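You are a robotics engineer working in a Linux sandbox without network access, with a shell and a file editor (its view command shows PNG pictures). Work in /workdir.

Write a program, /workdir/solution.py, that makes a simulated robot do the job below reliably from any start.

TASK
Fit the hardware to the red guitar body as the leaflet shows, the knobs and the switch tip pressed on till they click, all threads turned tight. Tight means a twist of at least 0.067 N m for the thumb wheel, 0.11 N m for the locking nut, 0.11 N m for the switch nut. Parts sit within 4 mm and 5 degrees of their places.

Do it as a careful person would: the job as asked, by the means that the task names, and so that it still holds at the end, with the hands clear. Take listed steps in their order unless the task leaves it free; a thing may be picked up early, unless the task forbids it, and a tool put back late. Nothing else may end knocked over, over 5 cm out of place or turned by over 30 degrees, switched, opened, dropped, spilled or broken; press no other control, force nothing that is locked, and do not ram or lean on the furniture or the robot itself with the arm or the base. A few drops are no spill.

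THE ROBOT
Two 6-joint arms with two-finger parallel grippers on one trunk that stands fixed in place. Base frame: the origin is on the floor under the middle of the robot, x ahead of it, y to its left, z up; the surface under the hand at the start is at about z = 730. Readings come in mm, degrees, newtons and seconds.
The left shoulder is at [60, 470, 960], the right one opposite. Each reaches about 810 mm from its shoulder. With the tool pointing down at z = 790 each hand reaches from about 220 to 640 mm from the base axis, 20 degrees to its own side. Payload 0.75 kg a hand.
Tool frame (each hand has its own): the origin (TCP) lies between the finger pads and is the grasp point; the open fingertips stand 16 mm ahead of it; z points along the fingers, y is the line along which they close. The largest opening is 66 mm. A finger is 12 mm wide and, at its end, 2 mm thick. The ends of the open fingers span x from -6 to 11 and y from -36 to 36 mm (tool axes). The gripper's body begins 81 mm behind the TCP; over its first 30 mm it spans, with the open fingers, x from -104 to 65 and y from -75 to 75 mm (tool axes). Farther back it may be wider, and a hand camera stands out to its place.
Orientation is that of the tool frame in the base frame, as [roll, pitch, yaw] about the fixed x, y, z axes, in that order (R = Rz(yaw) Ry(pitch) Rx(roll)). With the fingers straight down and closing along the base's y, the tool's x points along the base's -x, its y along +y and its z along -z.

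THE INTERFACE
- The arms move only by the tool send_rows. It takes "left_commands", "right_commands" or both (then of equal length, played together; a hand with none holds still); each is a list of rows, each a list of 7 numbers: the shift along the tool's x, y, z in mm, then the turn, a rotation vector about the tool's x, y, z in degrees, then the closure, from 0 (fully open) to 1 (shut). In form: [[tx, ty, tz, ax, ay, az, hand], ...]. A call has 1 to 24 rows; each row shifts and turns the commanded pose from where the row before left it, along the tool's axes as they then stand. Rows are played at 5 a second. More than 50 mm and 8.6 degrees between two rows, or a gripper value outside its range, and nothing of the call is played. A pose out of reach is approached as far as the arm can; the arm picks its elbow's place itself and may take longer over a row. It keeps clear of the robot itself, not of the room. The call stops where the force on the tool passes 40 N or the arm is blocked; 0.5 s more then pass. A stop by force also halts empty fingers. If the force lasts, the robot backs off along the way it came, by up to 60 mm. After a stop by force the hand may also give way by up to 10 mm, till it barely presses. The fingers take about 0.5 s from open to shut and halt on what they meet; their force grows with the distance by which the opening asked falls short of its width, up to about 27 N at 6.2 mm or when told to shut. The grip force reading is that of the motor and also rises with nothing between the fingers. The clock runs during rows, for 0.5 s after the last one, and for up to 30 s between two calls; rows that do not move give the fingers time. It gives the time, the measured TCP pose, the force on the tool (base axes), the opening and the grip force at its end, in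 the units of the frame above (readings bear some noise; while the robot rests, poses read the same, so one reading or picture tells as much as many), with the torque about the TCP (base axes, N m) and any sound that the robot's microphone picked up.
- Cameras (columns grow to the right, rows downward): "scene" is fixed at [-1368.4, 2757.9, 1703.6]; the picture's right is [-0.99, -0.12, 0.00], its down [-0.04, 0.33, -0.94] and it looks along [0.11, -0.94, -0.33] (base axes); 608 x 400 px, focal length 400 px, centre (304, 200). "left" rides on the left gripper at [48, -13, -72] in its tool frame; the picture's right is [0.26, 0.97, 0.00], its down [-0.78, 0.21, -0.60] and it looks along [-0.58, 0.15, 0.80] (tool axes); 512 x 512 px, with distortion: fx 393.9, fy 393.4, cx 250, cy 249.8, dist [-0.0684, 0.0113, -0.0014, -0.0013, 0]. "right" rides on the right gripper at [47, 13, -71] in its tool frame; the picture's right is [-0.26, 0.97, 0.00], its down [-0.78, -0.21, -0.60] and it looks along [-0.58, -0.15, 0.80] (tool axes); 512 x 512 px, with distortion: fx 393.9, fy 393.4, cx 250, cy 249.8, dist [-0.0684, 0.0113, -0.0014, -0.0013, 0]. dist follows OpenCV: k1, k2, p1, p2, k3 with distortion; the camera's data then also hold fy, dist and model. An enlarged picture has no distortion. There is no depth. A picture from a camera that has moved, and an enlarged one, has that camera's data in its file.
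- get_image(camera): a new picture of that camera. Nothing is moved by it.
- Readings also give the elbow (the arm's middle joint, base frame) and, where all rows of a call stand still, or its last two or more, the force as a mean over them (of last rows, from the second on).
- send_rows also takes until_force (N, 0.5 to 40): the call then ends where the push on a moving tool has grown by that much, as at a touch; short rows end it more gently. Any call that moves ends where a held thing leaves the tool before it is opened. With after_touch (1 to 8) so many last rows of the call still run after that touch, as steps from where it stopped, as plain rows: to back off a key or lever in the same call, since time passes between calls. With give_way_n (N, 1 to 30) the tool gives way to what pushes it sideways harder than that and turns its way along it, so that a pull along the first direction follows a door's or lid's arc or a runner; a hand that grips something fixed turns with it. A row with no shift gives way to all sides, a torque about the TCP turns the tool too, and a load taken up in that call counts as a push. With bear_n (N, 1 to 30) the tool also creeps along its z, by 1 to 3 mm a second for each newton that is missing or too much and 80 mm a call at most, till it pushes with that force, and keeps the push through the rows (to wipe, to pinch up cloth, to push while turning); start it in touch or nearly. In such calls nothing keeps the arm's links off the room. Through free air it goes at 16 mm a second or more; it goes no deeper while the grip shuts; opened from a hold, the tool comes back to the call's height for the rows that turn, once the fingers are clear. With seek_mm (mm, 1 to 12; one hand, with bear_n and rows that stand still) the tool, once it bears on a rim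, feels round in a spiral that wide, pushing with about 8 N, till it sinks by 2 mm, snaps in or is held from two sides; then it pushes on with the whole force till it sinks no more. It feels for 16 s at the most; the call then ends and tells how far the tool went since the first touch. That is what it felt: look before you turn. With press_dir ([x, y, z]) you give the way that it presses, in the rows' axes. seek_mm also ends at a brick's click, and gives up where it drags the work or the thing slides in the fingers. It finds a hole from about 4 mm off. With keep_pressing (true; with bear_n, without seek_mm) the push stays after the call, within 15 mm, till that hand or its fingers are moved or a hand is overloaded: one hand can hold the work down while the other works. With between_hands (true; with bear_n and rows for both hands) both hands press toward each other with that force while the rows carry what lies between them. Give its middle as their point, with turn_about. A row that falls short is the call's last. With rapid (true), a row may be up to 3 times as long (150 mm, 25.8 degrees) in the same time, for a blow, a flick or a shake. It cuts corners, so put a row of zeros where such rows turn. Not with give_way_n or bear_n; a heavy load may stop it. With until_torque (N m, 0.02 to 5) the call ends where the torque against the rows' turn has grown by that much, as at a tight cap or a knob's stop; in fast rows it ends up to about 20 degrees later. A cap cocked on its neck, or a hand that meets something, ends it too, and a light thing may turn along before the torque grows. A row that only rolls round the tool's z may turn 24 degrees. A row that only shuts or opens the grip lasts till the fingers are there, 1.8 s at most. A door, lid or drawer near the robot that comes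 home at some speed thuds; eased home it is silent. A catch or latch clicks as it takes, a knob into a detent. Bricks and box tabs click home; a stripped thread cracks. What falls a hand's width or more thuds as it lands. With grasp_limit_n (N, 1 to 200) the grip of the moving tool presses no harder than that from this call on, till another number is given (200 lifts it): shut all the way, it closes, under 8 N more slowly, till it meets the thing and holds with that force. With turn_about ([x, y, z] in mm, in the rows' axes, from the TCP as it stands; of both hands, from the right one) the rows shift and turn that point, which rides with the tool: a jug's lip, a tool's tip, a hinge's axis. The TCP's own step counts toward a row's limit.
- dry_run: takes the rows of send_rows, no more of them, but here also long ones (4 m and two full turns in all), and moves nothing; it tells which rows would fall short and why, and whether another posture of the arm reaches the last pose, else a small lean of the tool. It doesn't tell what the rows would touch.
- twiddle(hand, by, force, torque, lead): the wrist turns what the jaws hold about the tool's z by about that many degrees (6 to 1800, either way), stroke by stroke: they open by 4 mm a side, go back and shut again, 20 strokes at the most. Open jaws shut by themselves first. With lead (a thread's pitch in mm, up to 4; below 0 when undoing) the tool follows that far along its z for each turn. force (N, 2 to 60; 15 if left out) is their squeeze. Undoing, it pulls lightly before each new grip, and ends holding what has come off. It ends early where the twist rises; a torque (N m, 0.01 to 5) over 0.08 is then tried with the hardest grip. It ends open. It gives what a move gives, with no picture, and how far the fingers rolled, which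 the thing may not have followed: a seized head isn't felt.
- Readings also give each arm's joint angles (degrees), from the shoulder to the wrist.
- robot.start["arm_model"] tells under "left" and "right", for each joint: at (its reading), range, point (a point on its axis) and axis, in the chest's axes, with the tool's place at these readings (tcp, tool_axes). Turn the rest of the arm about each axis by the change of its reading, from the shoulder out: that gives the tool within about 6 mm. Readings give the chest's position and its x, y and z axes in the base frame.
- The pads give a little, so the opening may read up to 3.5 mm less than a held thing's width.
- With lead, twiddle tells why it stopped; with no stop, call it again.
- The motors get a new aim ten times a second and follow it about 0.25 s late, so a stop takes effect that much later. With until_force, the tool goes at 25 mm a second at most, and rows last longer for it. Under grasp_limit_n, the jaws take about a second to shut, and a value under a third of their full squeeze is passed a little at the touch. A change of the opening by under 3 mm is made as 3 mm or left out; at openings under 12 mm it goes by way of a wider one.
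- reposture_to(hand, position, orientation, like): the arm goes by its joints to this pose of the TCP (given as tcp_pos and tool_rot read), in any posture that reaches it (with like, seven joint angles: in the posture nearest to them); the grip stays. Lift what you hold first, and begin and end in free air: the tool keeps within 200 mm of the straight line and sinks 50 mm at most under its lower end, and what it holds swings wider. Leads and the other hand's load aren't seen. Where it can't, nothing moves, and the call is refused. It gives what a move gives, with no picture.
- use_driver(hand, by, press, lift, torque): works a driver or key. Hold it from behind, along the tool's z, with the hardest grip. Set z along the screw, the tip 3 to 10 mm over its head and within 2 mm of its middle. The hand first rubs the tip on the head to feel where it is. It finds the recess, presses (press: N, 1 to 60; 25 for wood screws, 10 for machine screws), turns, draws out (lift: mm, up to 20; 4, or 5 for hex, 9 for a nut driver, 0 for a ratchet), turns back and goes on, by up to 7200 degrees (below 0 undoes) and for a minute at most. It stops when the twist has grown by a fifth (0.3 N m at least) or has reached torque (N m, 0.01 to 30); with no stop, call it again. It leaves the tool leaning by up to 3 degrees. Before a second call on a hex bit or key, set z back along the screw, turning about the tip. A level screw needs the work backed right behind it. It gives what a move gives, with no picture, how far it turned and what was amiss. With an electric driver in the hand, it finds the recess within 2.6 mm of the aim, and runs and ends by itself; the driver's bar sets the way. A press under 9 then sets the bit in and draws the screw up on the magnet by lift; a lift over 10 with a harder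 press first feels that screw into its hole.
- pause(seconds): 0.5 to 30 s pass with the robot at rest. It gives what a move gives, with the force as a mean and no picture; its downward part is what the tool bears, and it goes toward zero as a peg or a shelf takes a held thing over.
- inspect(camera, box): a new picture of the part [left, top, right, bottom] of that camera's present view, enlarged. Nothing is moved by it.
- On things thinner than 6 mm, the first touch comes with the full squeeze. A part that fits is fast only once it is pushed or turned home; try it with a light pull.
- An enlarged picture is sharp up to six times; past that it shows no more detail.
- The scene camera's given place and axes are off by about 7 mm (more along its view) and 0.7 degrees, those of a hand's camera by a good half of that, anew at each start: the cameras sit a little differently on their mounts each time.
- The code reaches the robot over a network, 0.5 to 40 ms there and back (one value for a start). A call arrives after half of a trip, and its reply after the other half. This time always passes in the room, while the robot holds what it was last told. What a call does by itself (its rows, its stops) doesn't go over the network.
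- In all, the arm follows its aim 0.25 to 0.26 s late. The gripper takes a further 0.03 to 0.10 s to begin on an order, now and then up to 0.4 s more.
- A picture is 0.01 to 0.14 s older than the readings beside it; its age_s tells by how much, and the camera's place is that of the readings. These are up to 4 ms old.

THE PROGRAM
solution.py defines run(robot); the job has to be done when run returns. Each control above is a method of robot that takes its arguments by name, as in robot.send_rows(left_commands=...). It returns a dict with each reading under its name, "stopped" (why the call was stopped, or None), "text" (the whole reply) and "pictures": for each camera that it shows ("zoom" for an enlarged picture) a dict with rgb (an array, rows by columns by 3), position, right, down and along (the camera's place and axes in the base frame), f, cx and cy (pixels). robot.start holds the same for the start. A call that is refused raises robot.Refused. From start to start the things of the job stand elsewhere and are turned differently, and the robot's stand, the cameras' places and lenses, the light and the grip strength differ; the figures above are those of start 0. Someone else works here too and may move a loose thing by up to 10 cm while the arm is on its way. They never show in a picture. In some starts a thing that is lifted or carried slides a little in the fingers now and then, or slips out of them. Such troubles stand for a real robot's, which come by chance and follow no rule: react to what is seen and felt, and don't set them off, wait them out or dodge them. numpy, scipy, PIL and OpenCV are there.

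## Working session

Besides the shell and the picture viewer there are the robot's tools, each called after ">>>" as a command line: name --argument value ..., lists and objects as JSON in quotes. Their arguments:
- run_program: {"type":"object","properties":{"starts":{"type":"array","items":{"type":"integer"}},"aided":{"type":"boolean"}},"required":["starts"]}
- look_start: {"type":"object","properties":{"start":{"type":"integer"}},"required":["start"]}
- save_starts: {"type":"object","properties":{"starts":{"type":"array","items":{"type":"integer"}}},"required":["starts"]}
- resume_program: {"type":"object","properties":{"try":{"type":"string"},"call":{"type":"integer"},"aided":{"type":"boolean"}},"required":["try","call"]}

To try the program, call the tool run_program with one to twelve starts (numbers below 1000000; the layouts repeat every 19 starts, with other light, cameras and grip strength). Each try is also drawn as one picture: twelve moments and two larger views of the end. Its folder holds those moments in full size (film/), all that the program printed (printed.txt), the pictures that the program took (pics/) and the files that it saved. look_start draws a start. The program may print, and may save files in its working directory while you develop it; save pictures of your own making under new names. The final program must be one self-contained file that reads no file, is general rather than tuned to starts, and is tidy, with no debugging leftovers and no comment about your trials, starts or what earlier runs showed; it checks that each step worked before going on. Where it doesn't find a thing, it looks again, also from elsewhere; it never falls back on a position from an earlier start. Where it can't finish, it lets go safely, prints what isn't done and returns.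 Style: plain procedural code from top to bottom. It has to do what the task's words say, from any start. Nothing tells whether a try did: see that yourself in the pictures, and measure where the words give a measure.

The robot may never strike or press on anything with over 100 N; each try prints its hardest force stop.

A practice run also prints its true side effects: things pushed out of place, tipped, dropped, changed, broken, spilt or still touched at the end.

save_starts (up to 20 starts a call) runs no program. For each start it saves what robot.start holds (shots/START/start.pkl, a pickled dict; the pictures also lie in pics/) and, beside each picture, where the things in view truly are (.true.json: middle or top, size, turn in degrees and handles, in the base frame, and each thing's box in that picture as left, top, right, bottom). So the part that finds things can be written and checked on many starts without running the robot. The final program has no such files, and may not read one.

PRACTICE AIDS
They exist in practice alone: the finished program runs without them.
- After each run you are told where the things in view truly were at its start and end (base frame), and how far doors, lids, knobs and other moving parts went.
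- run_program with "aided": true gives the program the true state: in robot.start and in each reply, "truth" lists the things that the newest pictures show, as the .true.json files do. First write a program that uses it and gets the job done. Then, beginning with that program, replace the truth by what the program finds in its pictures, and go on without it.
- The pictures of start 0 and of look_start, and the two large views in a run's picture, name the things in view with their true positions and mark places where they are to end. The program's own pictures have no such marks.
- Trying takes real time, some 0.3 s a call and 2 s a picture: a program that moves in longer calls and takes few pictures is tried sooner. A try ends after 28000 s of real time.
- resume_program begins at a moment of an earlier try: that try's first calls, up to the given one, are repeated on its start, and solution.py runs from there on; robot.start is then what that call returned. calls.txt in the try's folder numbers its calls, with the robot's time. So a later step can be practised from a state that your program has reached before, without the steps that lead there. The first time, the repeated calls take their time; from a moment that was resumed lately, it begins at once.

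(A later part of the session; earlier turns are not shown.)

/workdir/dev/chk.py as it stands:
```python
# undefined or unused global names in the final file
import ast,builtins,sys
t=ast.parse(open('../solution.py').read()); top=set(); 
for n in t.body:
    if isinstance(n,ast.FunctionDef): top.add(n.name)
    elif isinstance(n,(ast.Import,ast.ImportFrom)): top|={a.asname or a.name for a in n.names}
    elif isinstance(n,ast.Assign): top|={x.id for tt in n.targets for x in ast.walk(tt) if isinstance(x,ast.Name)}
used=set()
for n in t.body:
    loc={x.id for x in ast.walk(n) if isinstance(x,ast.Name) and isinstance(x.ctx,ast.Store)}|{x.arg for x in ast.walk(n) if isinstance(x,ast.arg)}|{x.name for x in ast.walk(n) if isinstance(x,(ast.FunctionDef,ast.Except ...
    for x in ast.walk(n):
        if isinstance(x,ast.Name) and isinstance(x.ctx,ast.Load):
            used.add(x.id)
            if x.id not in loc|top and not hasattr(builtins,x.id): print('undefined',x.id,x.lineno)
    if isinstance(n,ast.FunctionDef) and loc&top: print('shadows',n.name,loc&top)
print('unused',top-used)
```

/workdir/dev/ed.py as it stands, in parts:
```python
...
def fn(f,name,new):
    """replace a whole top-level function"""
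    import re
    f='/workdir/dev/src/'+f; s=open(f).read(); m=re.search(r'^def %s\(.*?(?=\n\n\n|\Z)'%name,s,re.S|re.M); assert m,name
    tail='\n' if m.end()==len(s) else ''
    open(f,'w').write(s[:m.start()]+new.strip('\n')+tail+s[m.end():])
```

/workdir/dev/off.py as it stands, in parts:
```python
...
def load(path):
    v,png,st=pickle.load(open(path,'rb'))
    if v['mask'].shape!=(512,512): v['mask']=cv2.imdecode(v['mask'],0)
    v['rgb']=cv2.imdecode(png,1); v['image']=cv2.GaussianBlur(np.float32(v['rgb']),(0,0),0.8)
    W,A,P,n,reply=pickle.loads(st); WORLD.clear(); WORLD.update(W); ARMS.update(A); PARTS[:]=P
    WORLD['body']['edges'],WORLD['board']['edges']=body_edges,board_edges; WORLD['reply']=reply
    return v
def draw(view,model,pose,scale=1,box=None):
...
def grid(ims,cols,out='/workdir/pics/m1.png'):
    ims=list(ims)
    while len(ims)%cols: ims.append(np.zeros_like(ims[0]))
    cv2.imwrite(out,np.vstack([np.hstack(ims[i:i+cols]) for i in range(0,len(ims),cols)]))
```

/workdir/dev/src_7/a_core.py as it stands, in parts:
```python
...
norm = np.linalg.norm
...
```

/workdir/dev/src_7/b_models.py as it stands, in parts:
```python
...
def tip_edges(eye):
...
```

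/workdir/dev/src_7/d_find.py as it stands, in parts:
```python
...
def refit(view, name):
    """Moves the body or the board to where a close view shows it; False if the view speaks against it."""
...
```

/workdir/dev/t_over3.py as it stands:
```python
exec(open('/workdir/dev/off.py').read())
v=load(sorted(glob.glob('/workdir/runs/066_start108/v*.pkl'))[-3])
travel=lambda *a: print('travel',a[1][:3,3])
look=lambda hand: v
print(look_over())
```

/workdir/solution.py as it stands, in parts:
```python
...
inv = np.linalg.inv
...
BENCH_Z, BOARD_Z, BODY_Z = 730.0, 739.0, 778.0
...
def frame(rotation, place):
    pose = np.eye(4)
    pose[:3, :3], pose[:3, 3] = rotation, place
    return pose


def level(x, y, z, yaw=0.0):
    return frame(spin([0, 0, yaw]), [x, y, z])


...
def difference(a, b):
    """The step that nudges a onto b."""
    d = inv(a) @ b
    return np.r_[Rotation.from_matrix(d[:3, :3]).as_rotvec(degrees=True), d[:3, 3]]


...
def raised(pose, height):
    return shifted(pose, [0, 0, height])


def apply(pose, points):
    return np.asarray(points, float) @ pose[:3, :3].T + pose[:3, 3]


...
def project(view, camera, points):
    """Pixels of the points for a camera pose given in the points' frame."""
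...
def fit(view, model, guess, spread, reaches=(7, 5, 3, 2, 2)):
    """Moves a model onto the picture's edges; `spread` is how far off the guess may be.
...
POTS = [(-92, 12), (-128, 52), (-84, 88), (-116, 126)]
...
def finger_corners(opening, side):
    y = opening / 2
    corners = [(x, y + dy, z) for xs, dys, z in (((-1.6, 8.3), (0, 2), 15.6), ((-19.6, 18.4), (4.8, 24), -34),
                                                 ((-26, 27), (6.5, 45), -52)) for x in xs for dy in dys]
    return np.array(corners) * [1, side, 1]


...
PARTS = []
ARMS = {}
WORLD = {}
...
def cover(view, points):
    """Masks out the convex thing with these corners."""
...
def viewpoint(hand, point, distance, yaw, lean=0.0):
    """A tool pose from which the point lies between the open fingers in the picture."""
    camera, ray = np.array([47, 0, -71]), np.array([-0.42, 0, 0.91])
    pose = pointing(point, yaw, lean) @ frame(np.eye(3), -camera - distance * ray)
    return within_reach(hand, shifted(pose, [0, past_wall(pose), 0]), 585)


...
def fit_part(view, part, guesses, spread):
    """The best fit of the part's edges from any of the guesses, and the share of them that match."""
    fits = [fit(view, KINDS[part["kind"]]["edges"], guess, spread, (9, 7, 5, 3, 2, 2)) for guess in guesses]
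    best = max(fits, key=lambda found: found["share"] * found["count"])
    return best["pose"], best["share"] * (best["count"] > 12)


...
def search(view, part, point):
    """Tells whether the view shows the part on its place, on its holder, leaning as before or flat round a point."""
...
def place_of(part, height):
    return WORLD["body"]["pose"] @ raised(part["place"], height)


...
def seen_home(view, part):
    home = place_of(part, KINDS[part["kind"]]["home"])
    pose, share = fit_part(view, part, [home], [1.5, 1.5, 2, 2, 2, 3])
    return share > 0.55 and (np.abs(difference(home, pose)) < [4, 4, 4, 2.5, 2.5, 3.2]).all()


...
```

View /workdir/pics/m1.png

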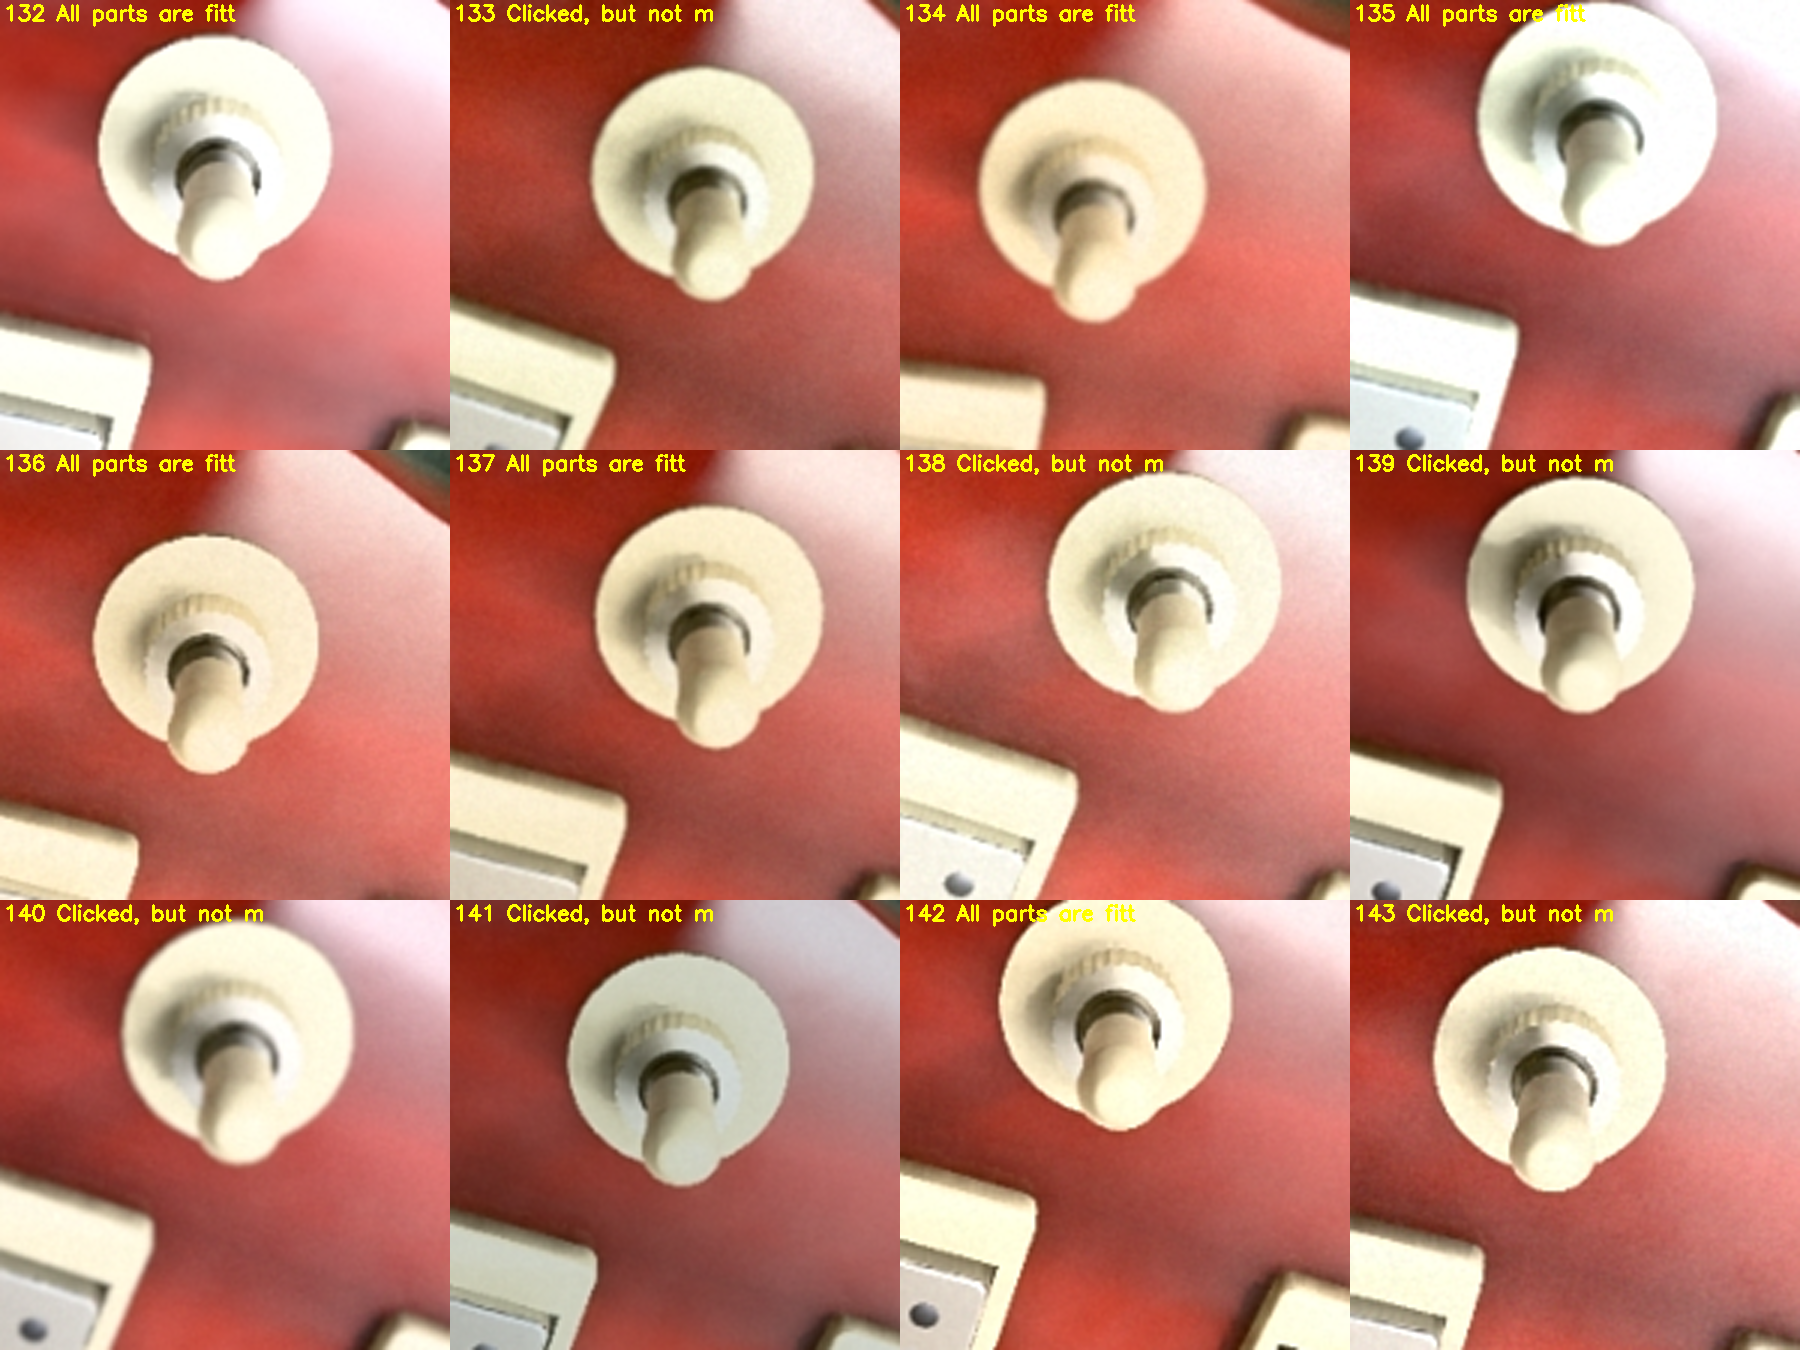

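View /workdir/pics/m2.png

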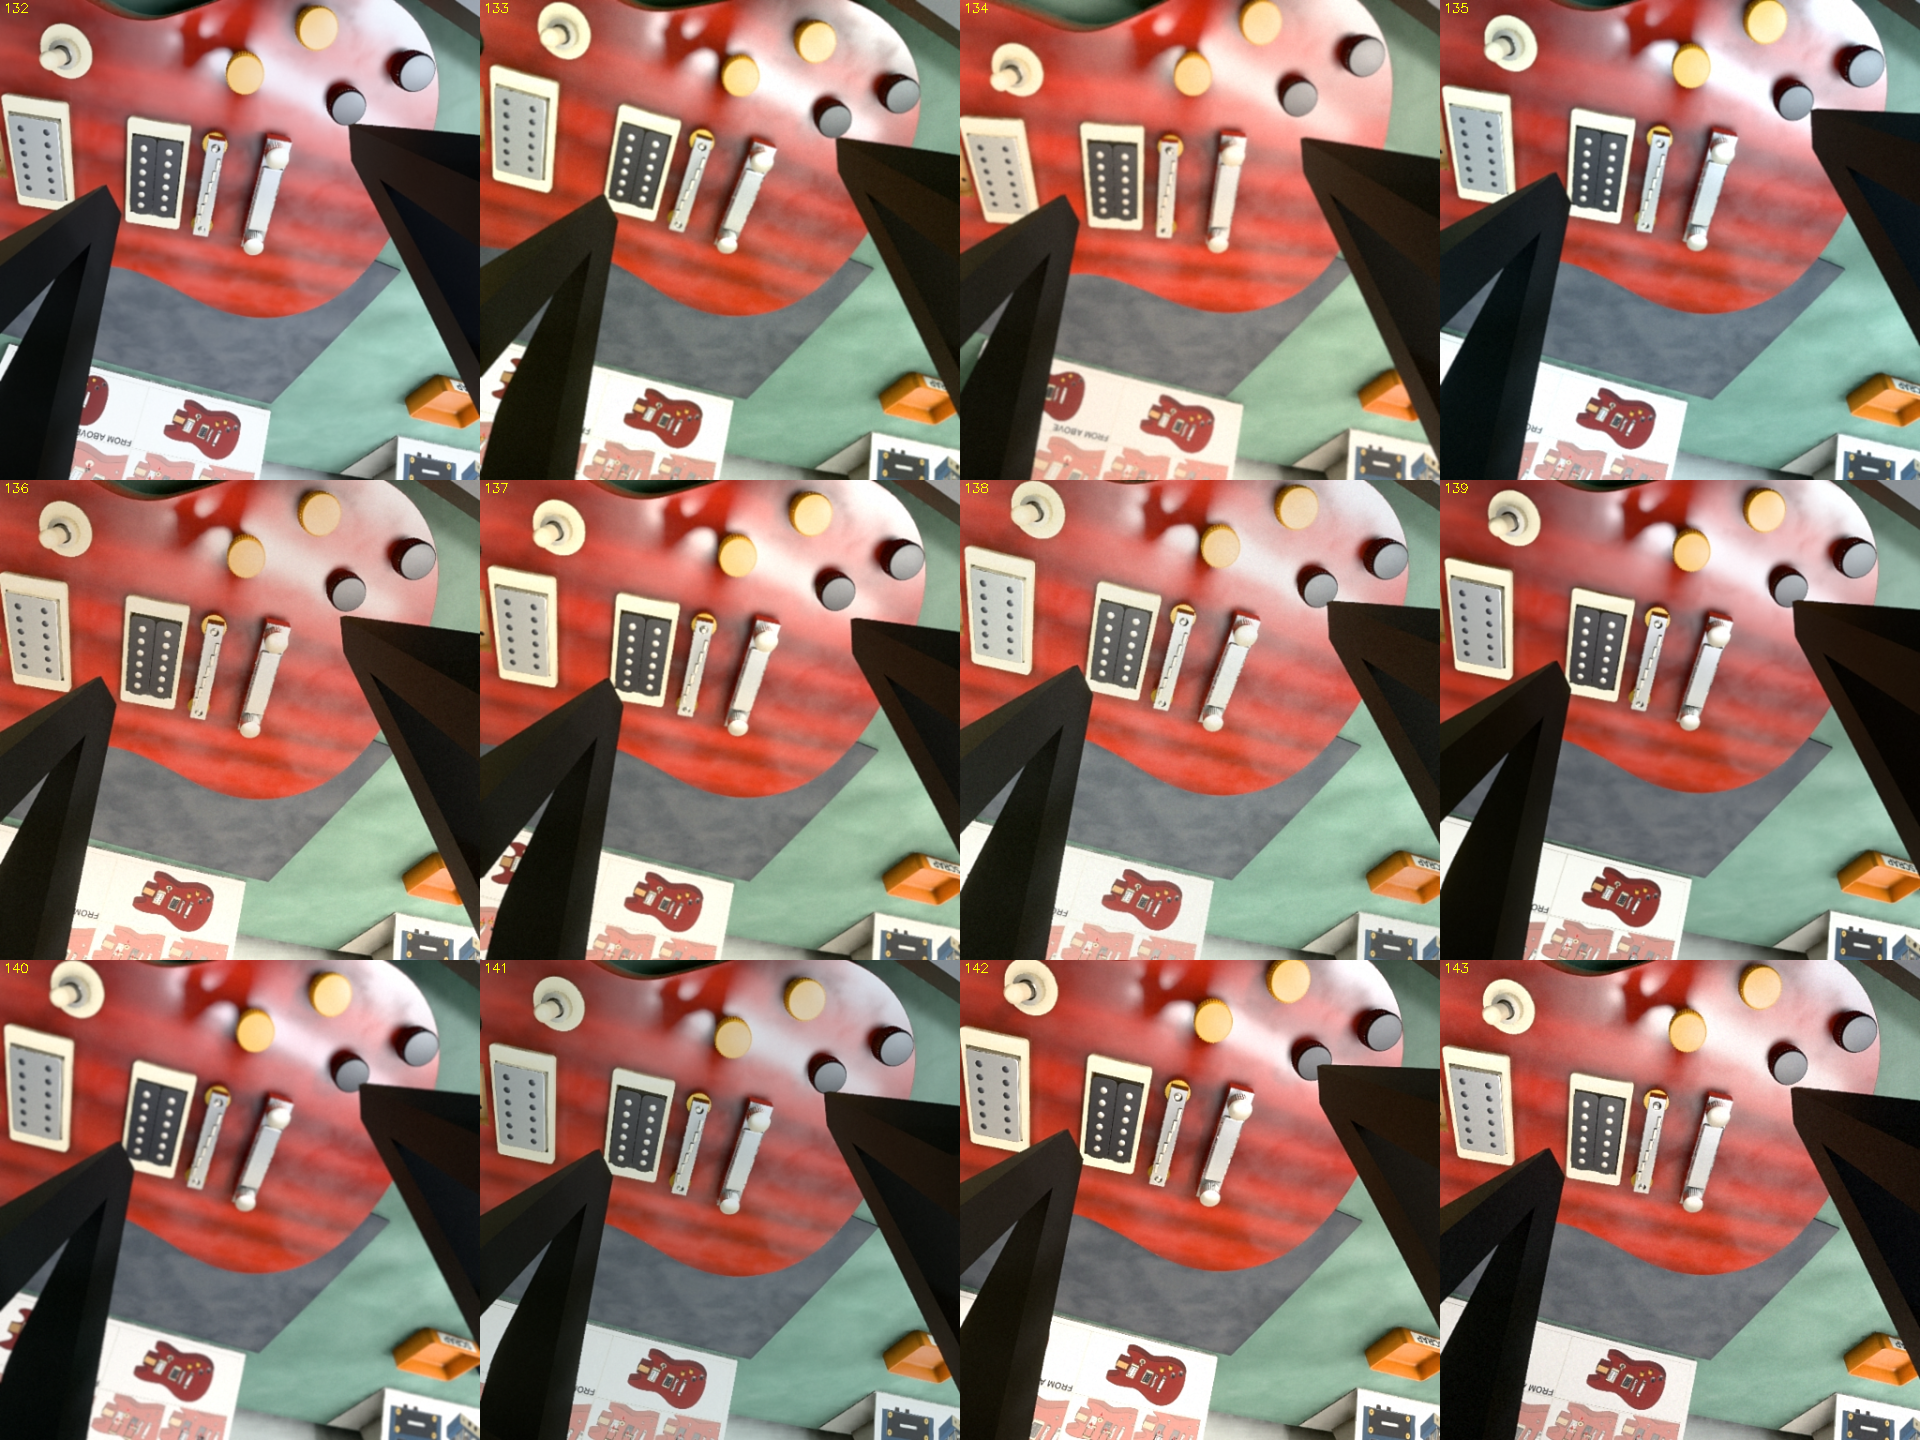

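```bash
cd /workdir/dev; cat ../runs/072_start133/pics/$(ls ../runs/072_start133/pics | sort -n | grep json | tail -1); echo; python3 - <<'E'
import re
s=open('/workdir/solution.py').read()
for n in ['fit','nearest_edges','body_edges','part_edges']:
    m=re.search(r'^def %s\(.*?(?=^def |^# ---|^[A-Z_]+ = )'%n,s,re.S|re.M); print(m.group(0))
E
cat > t_tip.py <<'E'
exec(open('/workdir/dev/off.py').read())
import json,os
from multiprocessing import Pool
def pics(s,run='072'): return sorted(glob.glob(f'/workdir/runs/{run}_start{s}/pics/*.png'),key=lambda f:int(os.path.basename(f).split('_')[0]))
BR={132:(357,-57,-76),133:(354,-54,-82),134:(366,-56,-70),135:(358,-59,-76),136:(358,-53,-78),137:(354,-54,-78),138:(354,-53,-81),139:(353,-53,-79),140:(362,-46,-80),141:(360,-57,-80),142:(360,-57,-80),143:(356,-56,-77)}
load(sorted(glob.glob('/workdir/runs/066_start108/v*.pkl'))[-1])
for p in PARTS: p['place']=level(*p['spot'],0)
def mk(a):
    s,k=a; f=pics(s)[k]; j=json.load(open(f[:-3]+'json')); rgb=cv2.imread(f)[:,:,::-1].copy()
    v={key:j[key] for key in ('f','fy','cx','cy','dist')}
    v.update(rgb=rgb,image=cv2.GaussianBlur(np.float32(rgb),(0,0),0.8),mask=np.zeros((512,512),np.uint8),
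             camera=frame(Rotation.from_matrix(np.array([j['right'],j['down'],j['along']]).T).as_matrix(),j['position']))
    for side in (-1,1): cover(v, apply(v['camera']@inv(ARMS['right']['mount']), finger_corners(66, side)))
    x,y,t=BR[s]; g=level(x,y,BODY_Z,t+90)
    fs=[fit(v,body_edges,g@level(dx,dy,0),[2,2,4,8,8,6],(20,14,10,7,5,4,3,2,2)) for dx in range(-24,25,8) for dy in range(-24,25,8)]
    b=max(fs,key=lambda f:f['share']*f['count'])
    for _ in range(3): b=fit(v,body_edges,b['pose'],[2,2,4,8,8,6],(5,4,3,2,2))
    return s,k,v,b['pose'],b['share']
if __name__=='__main__':
    with Pool(8) as P: R=P.map(mk,[(s,k) for s in BR for k in (-3,-1)])
    pickle.dump(R,open('/tmp/tip.pkl','wb'))
    ims=[]
    for s,k,v,T,sh in R:
        WORLD['body']['pose']=T; home=place_of(PARTS[-1],15.5)
        pose,share=fit_part(v,PARTS[-1],[home],[1.5,1.5,2,2,2,3])
        print(s,k,'body %.2f tip %.2f'%(sh,share),difference(home,pose))
        u=np.clip(np.ravel(project(v,v['camera'],raised(home,5)[:3,3])).astype(int),40,471)
        ims.append(draw(v,tip_edges,pose,4,(u[0]-40,u[1]-40,u[0]+40,u[1]+40)))
    grid(ims,6)
E
nproc; time OMP_NUM_THREADS=1 python3 t_tip.py
```

```text
{"position": [218.2, -96.0, 1054.3], "right": [-0.4128, 0.9099, -0.0407], "down": [0.7294, 0.357, 0.5836], "along": [0.5456, 0.2112, -0.811], "f": 393.9, "cx": 250.0, "cy": 249.8, "fy": 393.4, "dist": [-0.0684, 0.0113, -0.0014, -0.0013, 0], "model": "radial", "age_s": 0.028}
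def fit(view, model, guess, spread, reaches=(7, 5, 3, 2, 2)):
    """Moves a model onto the picture's edges; `spread` is how far off the guess may be.

    Gives the pose, its information matrix, the count of rows in sight and the share that match.
    """
    pose, prior = guess, np.diag(1 / np.asarray(spread, float) ** 2)
    for reach in reaches:
        camera = inv(pose) @ view["camera"]
        rows = model(camera[:3, 3])
        rows = rows[in_sight(view, camera, rows[:, :3])]
        if len(rows) < 6:
            return {"pose": guess, "information": np.zeros((6, 6)), "count": 0, "share": 0.0}
        pixels, normals = edge_normals(view, camera, rows)
        offsets, found = nearest_edges(view, rows, pixels, normals, reach)
        goals = pixels + offsets[:, None] * normals

        def misses(at):
            return ((project(view, inv(at) @ view["camera"], rows[:, :3]) - goals) * normals).sum(1)

        for _ in range(3):
            miss = misses(pose)
            slope = np.array([misses(nudge(pose, 0.01 * e)) - miss for e in np.eye(6)]).T / 0.01
            weight = found / (1 + (miss / (0.3 * reach)) ** 2)
            information = (slope.T * weight) @ slope
            pull = slope.T @ (weight * miss) + prior @ difference(guess, pose)
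            pose = nudge(pose, -np.linalg.solve(information + prior, pull))
    share = np.mean(found & (np.abs(misses(pose)) < 1.2))
    return {"pose": pose, "information": information, "count": len(rows), "share": share}



def nearest_edges(view, rows, pixels, normals, reach):
    """For each row the offset along its normal to the best edge, and whether there is one."""
    steps = np.arange(-reach - 1, reach + 1.01, 0.5)
    profile = sample(view["image"], pixels[:, None] + steps[None, :, None] * normals[:, None])
    fall = profile[:, :-2] - profile[:, 2:]
    colour = rows[:, None, 9:]
    fall = np.where(colour.any(-1), (fall * colour).sum(-1), np.sqrt((fall ** 2).mean(-1)))
    steps, middle = steps[2:-2], fall[:, 1:-1]
    peaks = (middle >= fall[:, :-2]) & (middle > fall[:, 2:]) & (middle > 3.0)
    merit = np.where(peaks, middle * np.exp(-0.5 * (steps / reach) ** 2), 0)
    i, j = np.arange(len(rows)), merit.argmax(1)
    a, b, c = fall[i, j], fall[i, j + 1], fall[i, j + 2]
    offsets = steps[j] + 0.5 * np.clip(0.5 * (a - c) / np.minimum(a - 2 * b + c, -1e-6), -1, 1)
    return offsets, merit[i, j] > 0



def body_edges(eye):
    """The edges of the body as it now is, with the parts that have been fitted."""
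    fitted = [part for part in PARTS if part["fitted"]]
    taken = [part["spot"] for part in fitted]
    rows = [body_outline(), switch_edges(eye, taken.count(SWITCH))]
    rows += [rectangle(43, 20, 0, -RED, 4, y) for x, y in CAVITIES if (x, y) not in taken]
    rows += [screw_edges(eye, x, y, 5, 4.4, 2.5, 20) for x, y in POSTS if (x, y) not in taken]
    rows += [screw_edges(eye, x, y, 6.5, 3.4, 3, 23) for x, y in STUDS if (0, 46) not in taken]
    rows += [pot_edges(eye, x, y) for x, y in POTS if (x, y) not in taken]
    rows += [part_edges(part, raised(part["place"], KINDS[part["kind"]]["home"]), eye)
             for part in fitted if KINDS[part["kind"]].get("landmark")]
    return np.vstack(rows)



def part_edges(part, pose, eye):
    return moved(KINDS[part["kind"]]["edges"](apply(inv(pose), eye)), pose)



2
132 -3 body 0.36 tip 0.43 [-0.12  0.04  0.01 -2.25  2.65 -4.66]
132 -1 body 0.86 tip 0.60 [ 0.91  0.05 -0.   -0.41  0.21  0.85]
133 -3 body 0.79 tip 0.52 [ 0.29  0.04 -0.   -0.36 -0.19  0.36]
133 -1 body 0.85 tip 0.43 [ 0.71  0.74  0.01 -0.27  0.31  0.74]
134 -3 body 0.84 tip 0.58 [-0.42  0.56  0.    0.04 -0.07  2.15]
134 -1 body 0.82 tip 0.65 [ 0.92  0.03 -0.    0.19  0.29  1.44]
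135 -3 body 0.83 tip 0.45 [-1.18  0.83  0.01 -0.91 -0.34  1.67]
135 -1 body 0.86 tip 0.57 [ 0.55  0.7   0.   -0.62  0.33  0.58]
136 -3 body 0.88 tip 0.57 [ 0.05  0.   -0.   -0.54 -0.57  0.26]
136 -1 body 0.89 tip 0.52 [ 0.84  0.16 -0.   -0.71  0.19  0.81]
137 -3 body 0.88 tip 0.59 [-1.    0.76  0.01 -0.56 -0.45  3.08]
137 -1 body 0.88 tip 0.54 [0.14 1.   0.   0.23 0.2  1.17]
138 -3 body 0.82 tip 0.52 [-0.27  0.14  0.   -0.08 -0.27  1.21]
138 -1 body 0.86 tip 0.51 [ 1.01  0.47 -0.   -0.13  0.12  1.89]
139 -3 body 0.85 tip 0.49 [-0.21  0.2   0.   -0.37 -0.42  0.34]
139 -1 body 0.85 tip 0.52 [ 0.84  0.24 -0.   -0.68  0.36  0.9 ]
140 -3 body 0.77 tip 0.52 [-0.45  0.44  0.   -0.1  -0.63  1.57]
140 -1 body 0.85 tip 0.54 [ 1.16  0.46 -0.   -0.21 -0.5   2.18]
141 -3 body 0.79 tip 0.47 [-0.27  0.68 -0.   -0.58 -0.3   1.57]
141 -1 body 0.84 tip 0.55 [ 0.81  0.49 -0.   -0.33  0.33  0.75]
142 -3 body 0.85 tip 0.49 [-0.03  0.53 -0.   -0.69 -0.46  2.1 ]
142 -1 body 0.85 tip 0.61 [ 1.18 -0.15 -0.   -0.25  0.33  1.18]
143 -3 body 0.48 tip 0.13 [ 0.23  0.21 -0.   -1.08  0.32 -0.27]
143 -1 body 0.86 tip 0.49 [ 0.86 -0.23 -0.   -0.23 -0.09  1.52]
real	1m11.397s
user	2m19.260s
sys	0m0.439s
```

View /workdir/pics/m1.png

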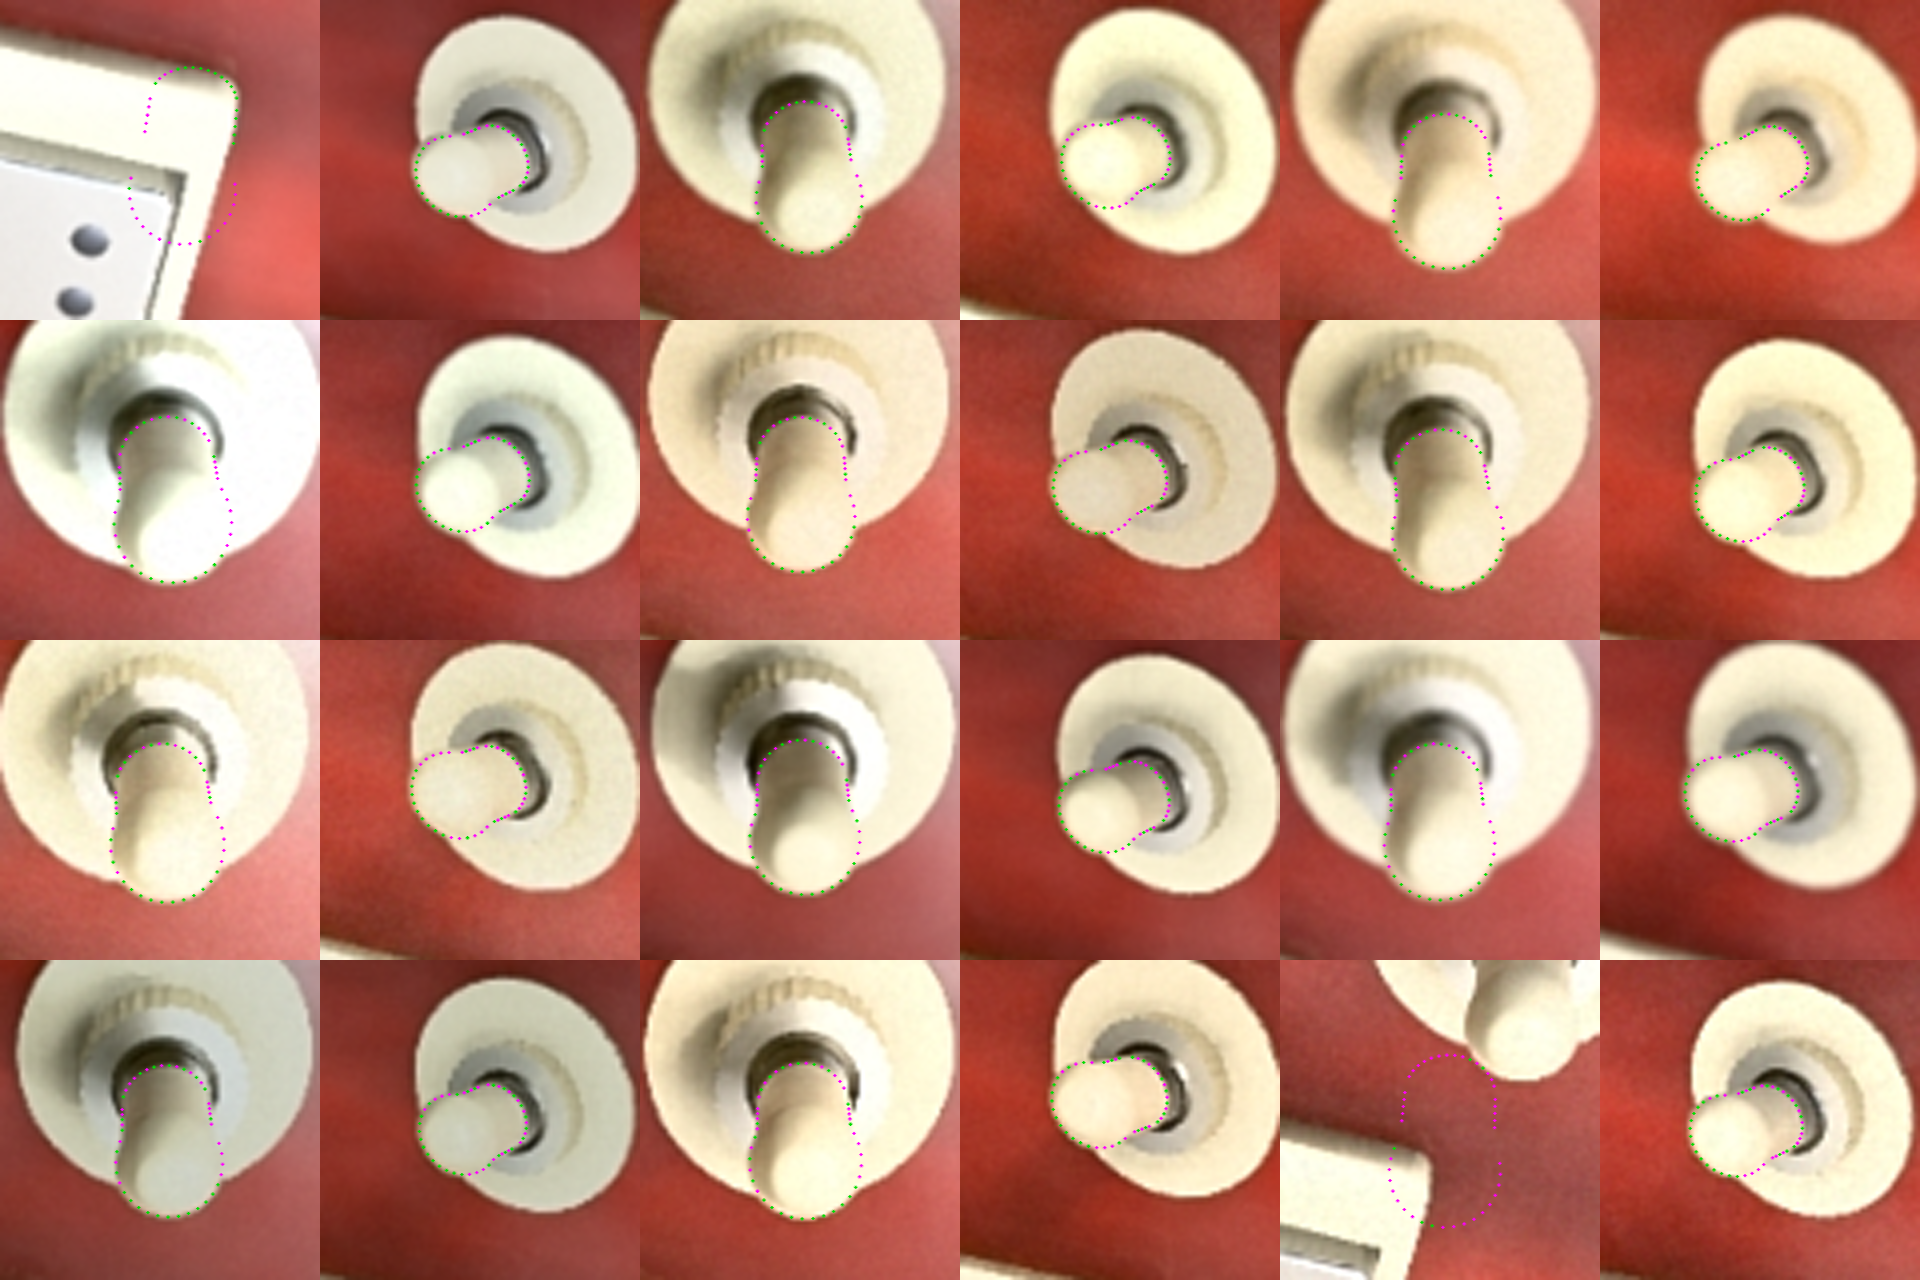

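```bash
cd /workdir/dev; cat > t_tip2.py <<'E'
exec(open('/workdir/dev/off.py').read())
def plain(eye):
    r=tip_edges(eye); r[:,9:]=0; return r
def test(v):
    home=place_of(PARTS[-1],15.5); f=fit(v,plain,home,[1.5,1.5,2,2,2,3],(9,7,5,3,2,2)); d=difference(home,f['pose'])
    return f['share'],f['count'],bool((np.abs(d)<[4,4,4,2.5,2.5,3.2]).all()),d[3:]
load(sorted(glob.glob('/workdir/runs/066_start108/v*.pkl'))[-1])
for p in PARTS: p['place']=level(*p['spot'],0)
for s,k,v,T,sh in pickle.load(open('/tmp/tip.pkl','rb')):
    if sh<.7: continue
    WORLD['body']['pose']=T; print('with',s,k,'%.2f %d %s %s'%test(v))
for run in sorted(glob.glob('/workdir/runs/066_start1*')):
    for f in sorted(glob.glob(run+'/v*.pkl'))[-45:]:
        v=load(f)
        if not PARTS[11]['fitted'] and f not in (): 
            if ARMS['right']['holds'] or v['opening']<60 or not PARTS[10]['fitted']: continue
        u=np.ravel(project(v,v['camera'],place_of(PARTS[-1],25)[:3,3]))
        if not (20<u[0]<490 and 20<u[1]<490) or norm(v['camera'][:3,3]-place_of(PARTS[-1],25)[:3,3])>260: continue
        refit(v,'body'); r=test(v)
        if r[1]>30 and not (ARMS['right']['holds'] is not None and r and norm(v['tool'][:3,3]-place_of(PARTS[-1],25)[:3,3])<45): print('without',run[-3:],f[-9:-4],'%.2f %d %s %s'%r)
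E
time python3 t_tip2.py
```

```text
with 132 -1 0.87 47 True [-0.42  0.32  0.76]
with 133 -3 0.50 46 False [-3.37 -0.93  0.95]
with 133 -1 0.81 47 True [-0.35  0.3   0.45]
with 134 -3 0.51 45 True [-2.46 -0.27 -1.74]
with 134 -1 0.93 46 True [0.02 0.63 2.11]
with 135 -3 0.67 46 True [-1.41 -0.42  2.7 ]
with 135 -1 0.91 46 True [-0.65  0.32  0.36]
with 136 -3 0.72 46 True [-2.29 -0.73  2.33]
with 136 -1 0.91 47 True [-0.9   0.56  1.59]
with 137 -3 0.54 46 False [-2.82 -0.61 -0.55]
with 137 -1 0.87 46 True [0.07 0.34 1.44]
with 138 -3 0.85 46 True [-0.14 -0.27  1.31]
with 138 -1 0.80 46 True [-0.32  0.28  2.29]
with 139 -3 0.50 46 False [-2.96 -1.79 -0.29]
with 139 -1 0.57 47 True [-1.35  2.39 -1.19]
with 140 -3 0.78 46 True [-0.44 -0.73  2.31]
with 140 -1 0.87 46 True [-0.33 -0.3   2.18]
with 141 -3 0.48 46 True [-2.43 -1.67 -0.07]
with 141 -1 0.87 46 True [-0.43  0.52  1.02]
with 142 -3 0.81 47 True [-0.83 -0.53  2.55]
with 142 -1 0.96 46 True [-0.32  0.54  1.46]
with 143 -1 0.67 46 True [0.36 0.4  0.64]
without 100 v1012 0.51 45 True [-1.93 -1.28 -2.79]
without 100 v1154 0.57 47 True [-1.08 -0.45 -0.87]
without 100 v1156 0.64 45 True [-1.18 -0.38 -1.56]
without 101 v0983 0.52 46 True [-1.13 -0.87 -1.26]
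without 101 v1131 0.55 47 True [-0.98 -0.67 -0.73]
without 101 v1133 0.64 45 True [-0.93 -0.63 -1.75]
without 102 v1033 0.57 46 True [-1.15 -0.57 -2.11]
without 102 v1183 0.57 47 True [-1.08 -0.66 -0.62]
without 102 v1185 0.41 41 True [-1.7  -1.75  2.01]
without 105 v0977 0.54 46 True [-1.4  -0.23 -1.45]
without 105 v1137 0.60 48 True [-1.05 -0.27 -0.58]
without 105 v1139 0.67 46 True [-1.06 -0.43 -1.47]
without 107 v0995 0.53 45 True [-1.88 -1.77 -2.82]
without 107 v1137 0.66 47 True [-0.98 -0.67 -0.26]
without 107 v1139 0.65 46 True [-1.49 -0.93  0.87]
without 108 v0978 0.48 46 True [-2.33 -0.72 -3.06]
without 108 v1142 0.61 46 True [-1.84 -0.78  2.21]
without 108 v1144 0.57 47 True [-0.71 -0.1  -2.76]
without 109 v0996 0.61 44 True [-1.12  0.11 -2.11]
without 109 v1154 0.60 48 True [-1.46 -0.28 -0.29]
without 109 v1156 0.63 46 True [-2.11 -0.47  0.83]
without 114 v1018 0.61 46 True [-0.93 -0.26 -2.93]
without 114 v1164 0.61 49 True [-1.03 -0.55 -0.72]
without 114 v1166 0.65 46 True [-2.12 -0.92  2.6 ]
without 118 v0959 0.49 45 False [-1.44 -1.46 -4.01]
without 118 v1107 0.62 47 True [-0.87 -0.49 -1.15]
without 118 v1109 0.64 45 True [-1.07 -0.46 -1.48]
real	0m11.371s
user	0m11.236s
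sys	0m0.104s
```

```bash
cd /workdir/dev; python3 - <<'E'
from ed import *
fn('h_job.py','look_over','''
def look_over():
    """Looks at the finished body, last from high above; gives the knobs that no picture shows in place."""
    unseen = [part for part in PARTS if part["spot"] in POTS]
    for spot, distance, yaw in (((-105, 70), 200, 90), ((-30, 35), 300, 40)):
        travel("right", viewpoint("right", apply(WORLD["body"]["pose"], [*spot, 0]), distance, yaw))
        view = look("right")
        refit(view, "body")
        unseen = [part for part in unseen if not seen_home(view, part)]
    return [part["kind"] for part in unseen]
''')
E
./build.sh final; python3 chk.py; cp ../solution.py final_8.py; rm -rf src_8; cp -r src src_8; diff final_7.py final_8.py; python3 t_over3.py; tail -52 ../solution.py | head -16
```

```text
shadows edge_rows {'outward'}
shadows segment {'outward'}
unused {'run'}
1859,1861c1859,1861
<     """Looks at the finished body, last from high above; gives the clicked parts that no picture shows in place."""
<     unseen = [part for part in PARTS if "clicks" in KINDS[part["kind"]]]
<     for spot, distance, yaw in (((-70, -100), 190, 45), ((-105, 70), 200, 90), ((-30, 35), 300, 40)):
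---
>     """Looks at the finished body, last from high above; gives the knobs that no picture shows in place."""
>     unseen = [part for part in PARTS if part["spot"] in POTS]
>     for spot, distance, yaw in (((-105, 70), 200, 90), ((-30, 35), 300, 40)):
travel [242.52 -39.96 889.15]
travel [261.55 -75.66 981.17]
['volume knob', 'tone knob', 'tone knob']
            seated, tried = fetch(part) and seat("right", part), False
        if seated:
            if fasten("right", part) and ("clicks" in kind or in_place("right", part) or tried):
                return True
            part["pose"], part["seen"], tried = seated_pose(part), "clicks" in kind, True
        elif ARMS["right"]["holds"]:
            part["seen"] = put_down("right", part, 45)
    return False


def finish():
    for hand in HANDS:
        if ARMS[hand]["holds"]:
            put_down(hand, ARMS[hand]["holds"], 45)
        ARMS[hand]["opening"] = FULL_OPENING
        park(hand)
```

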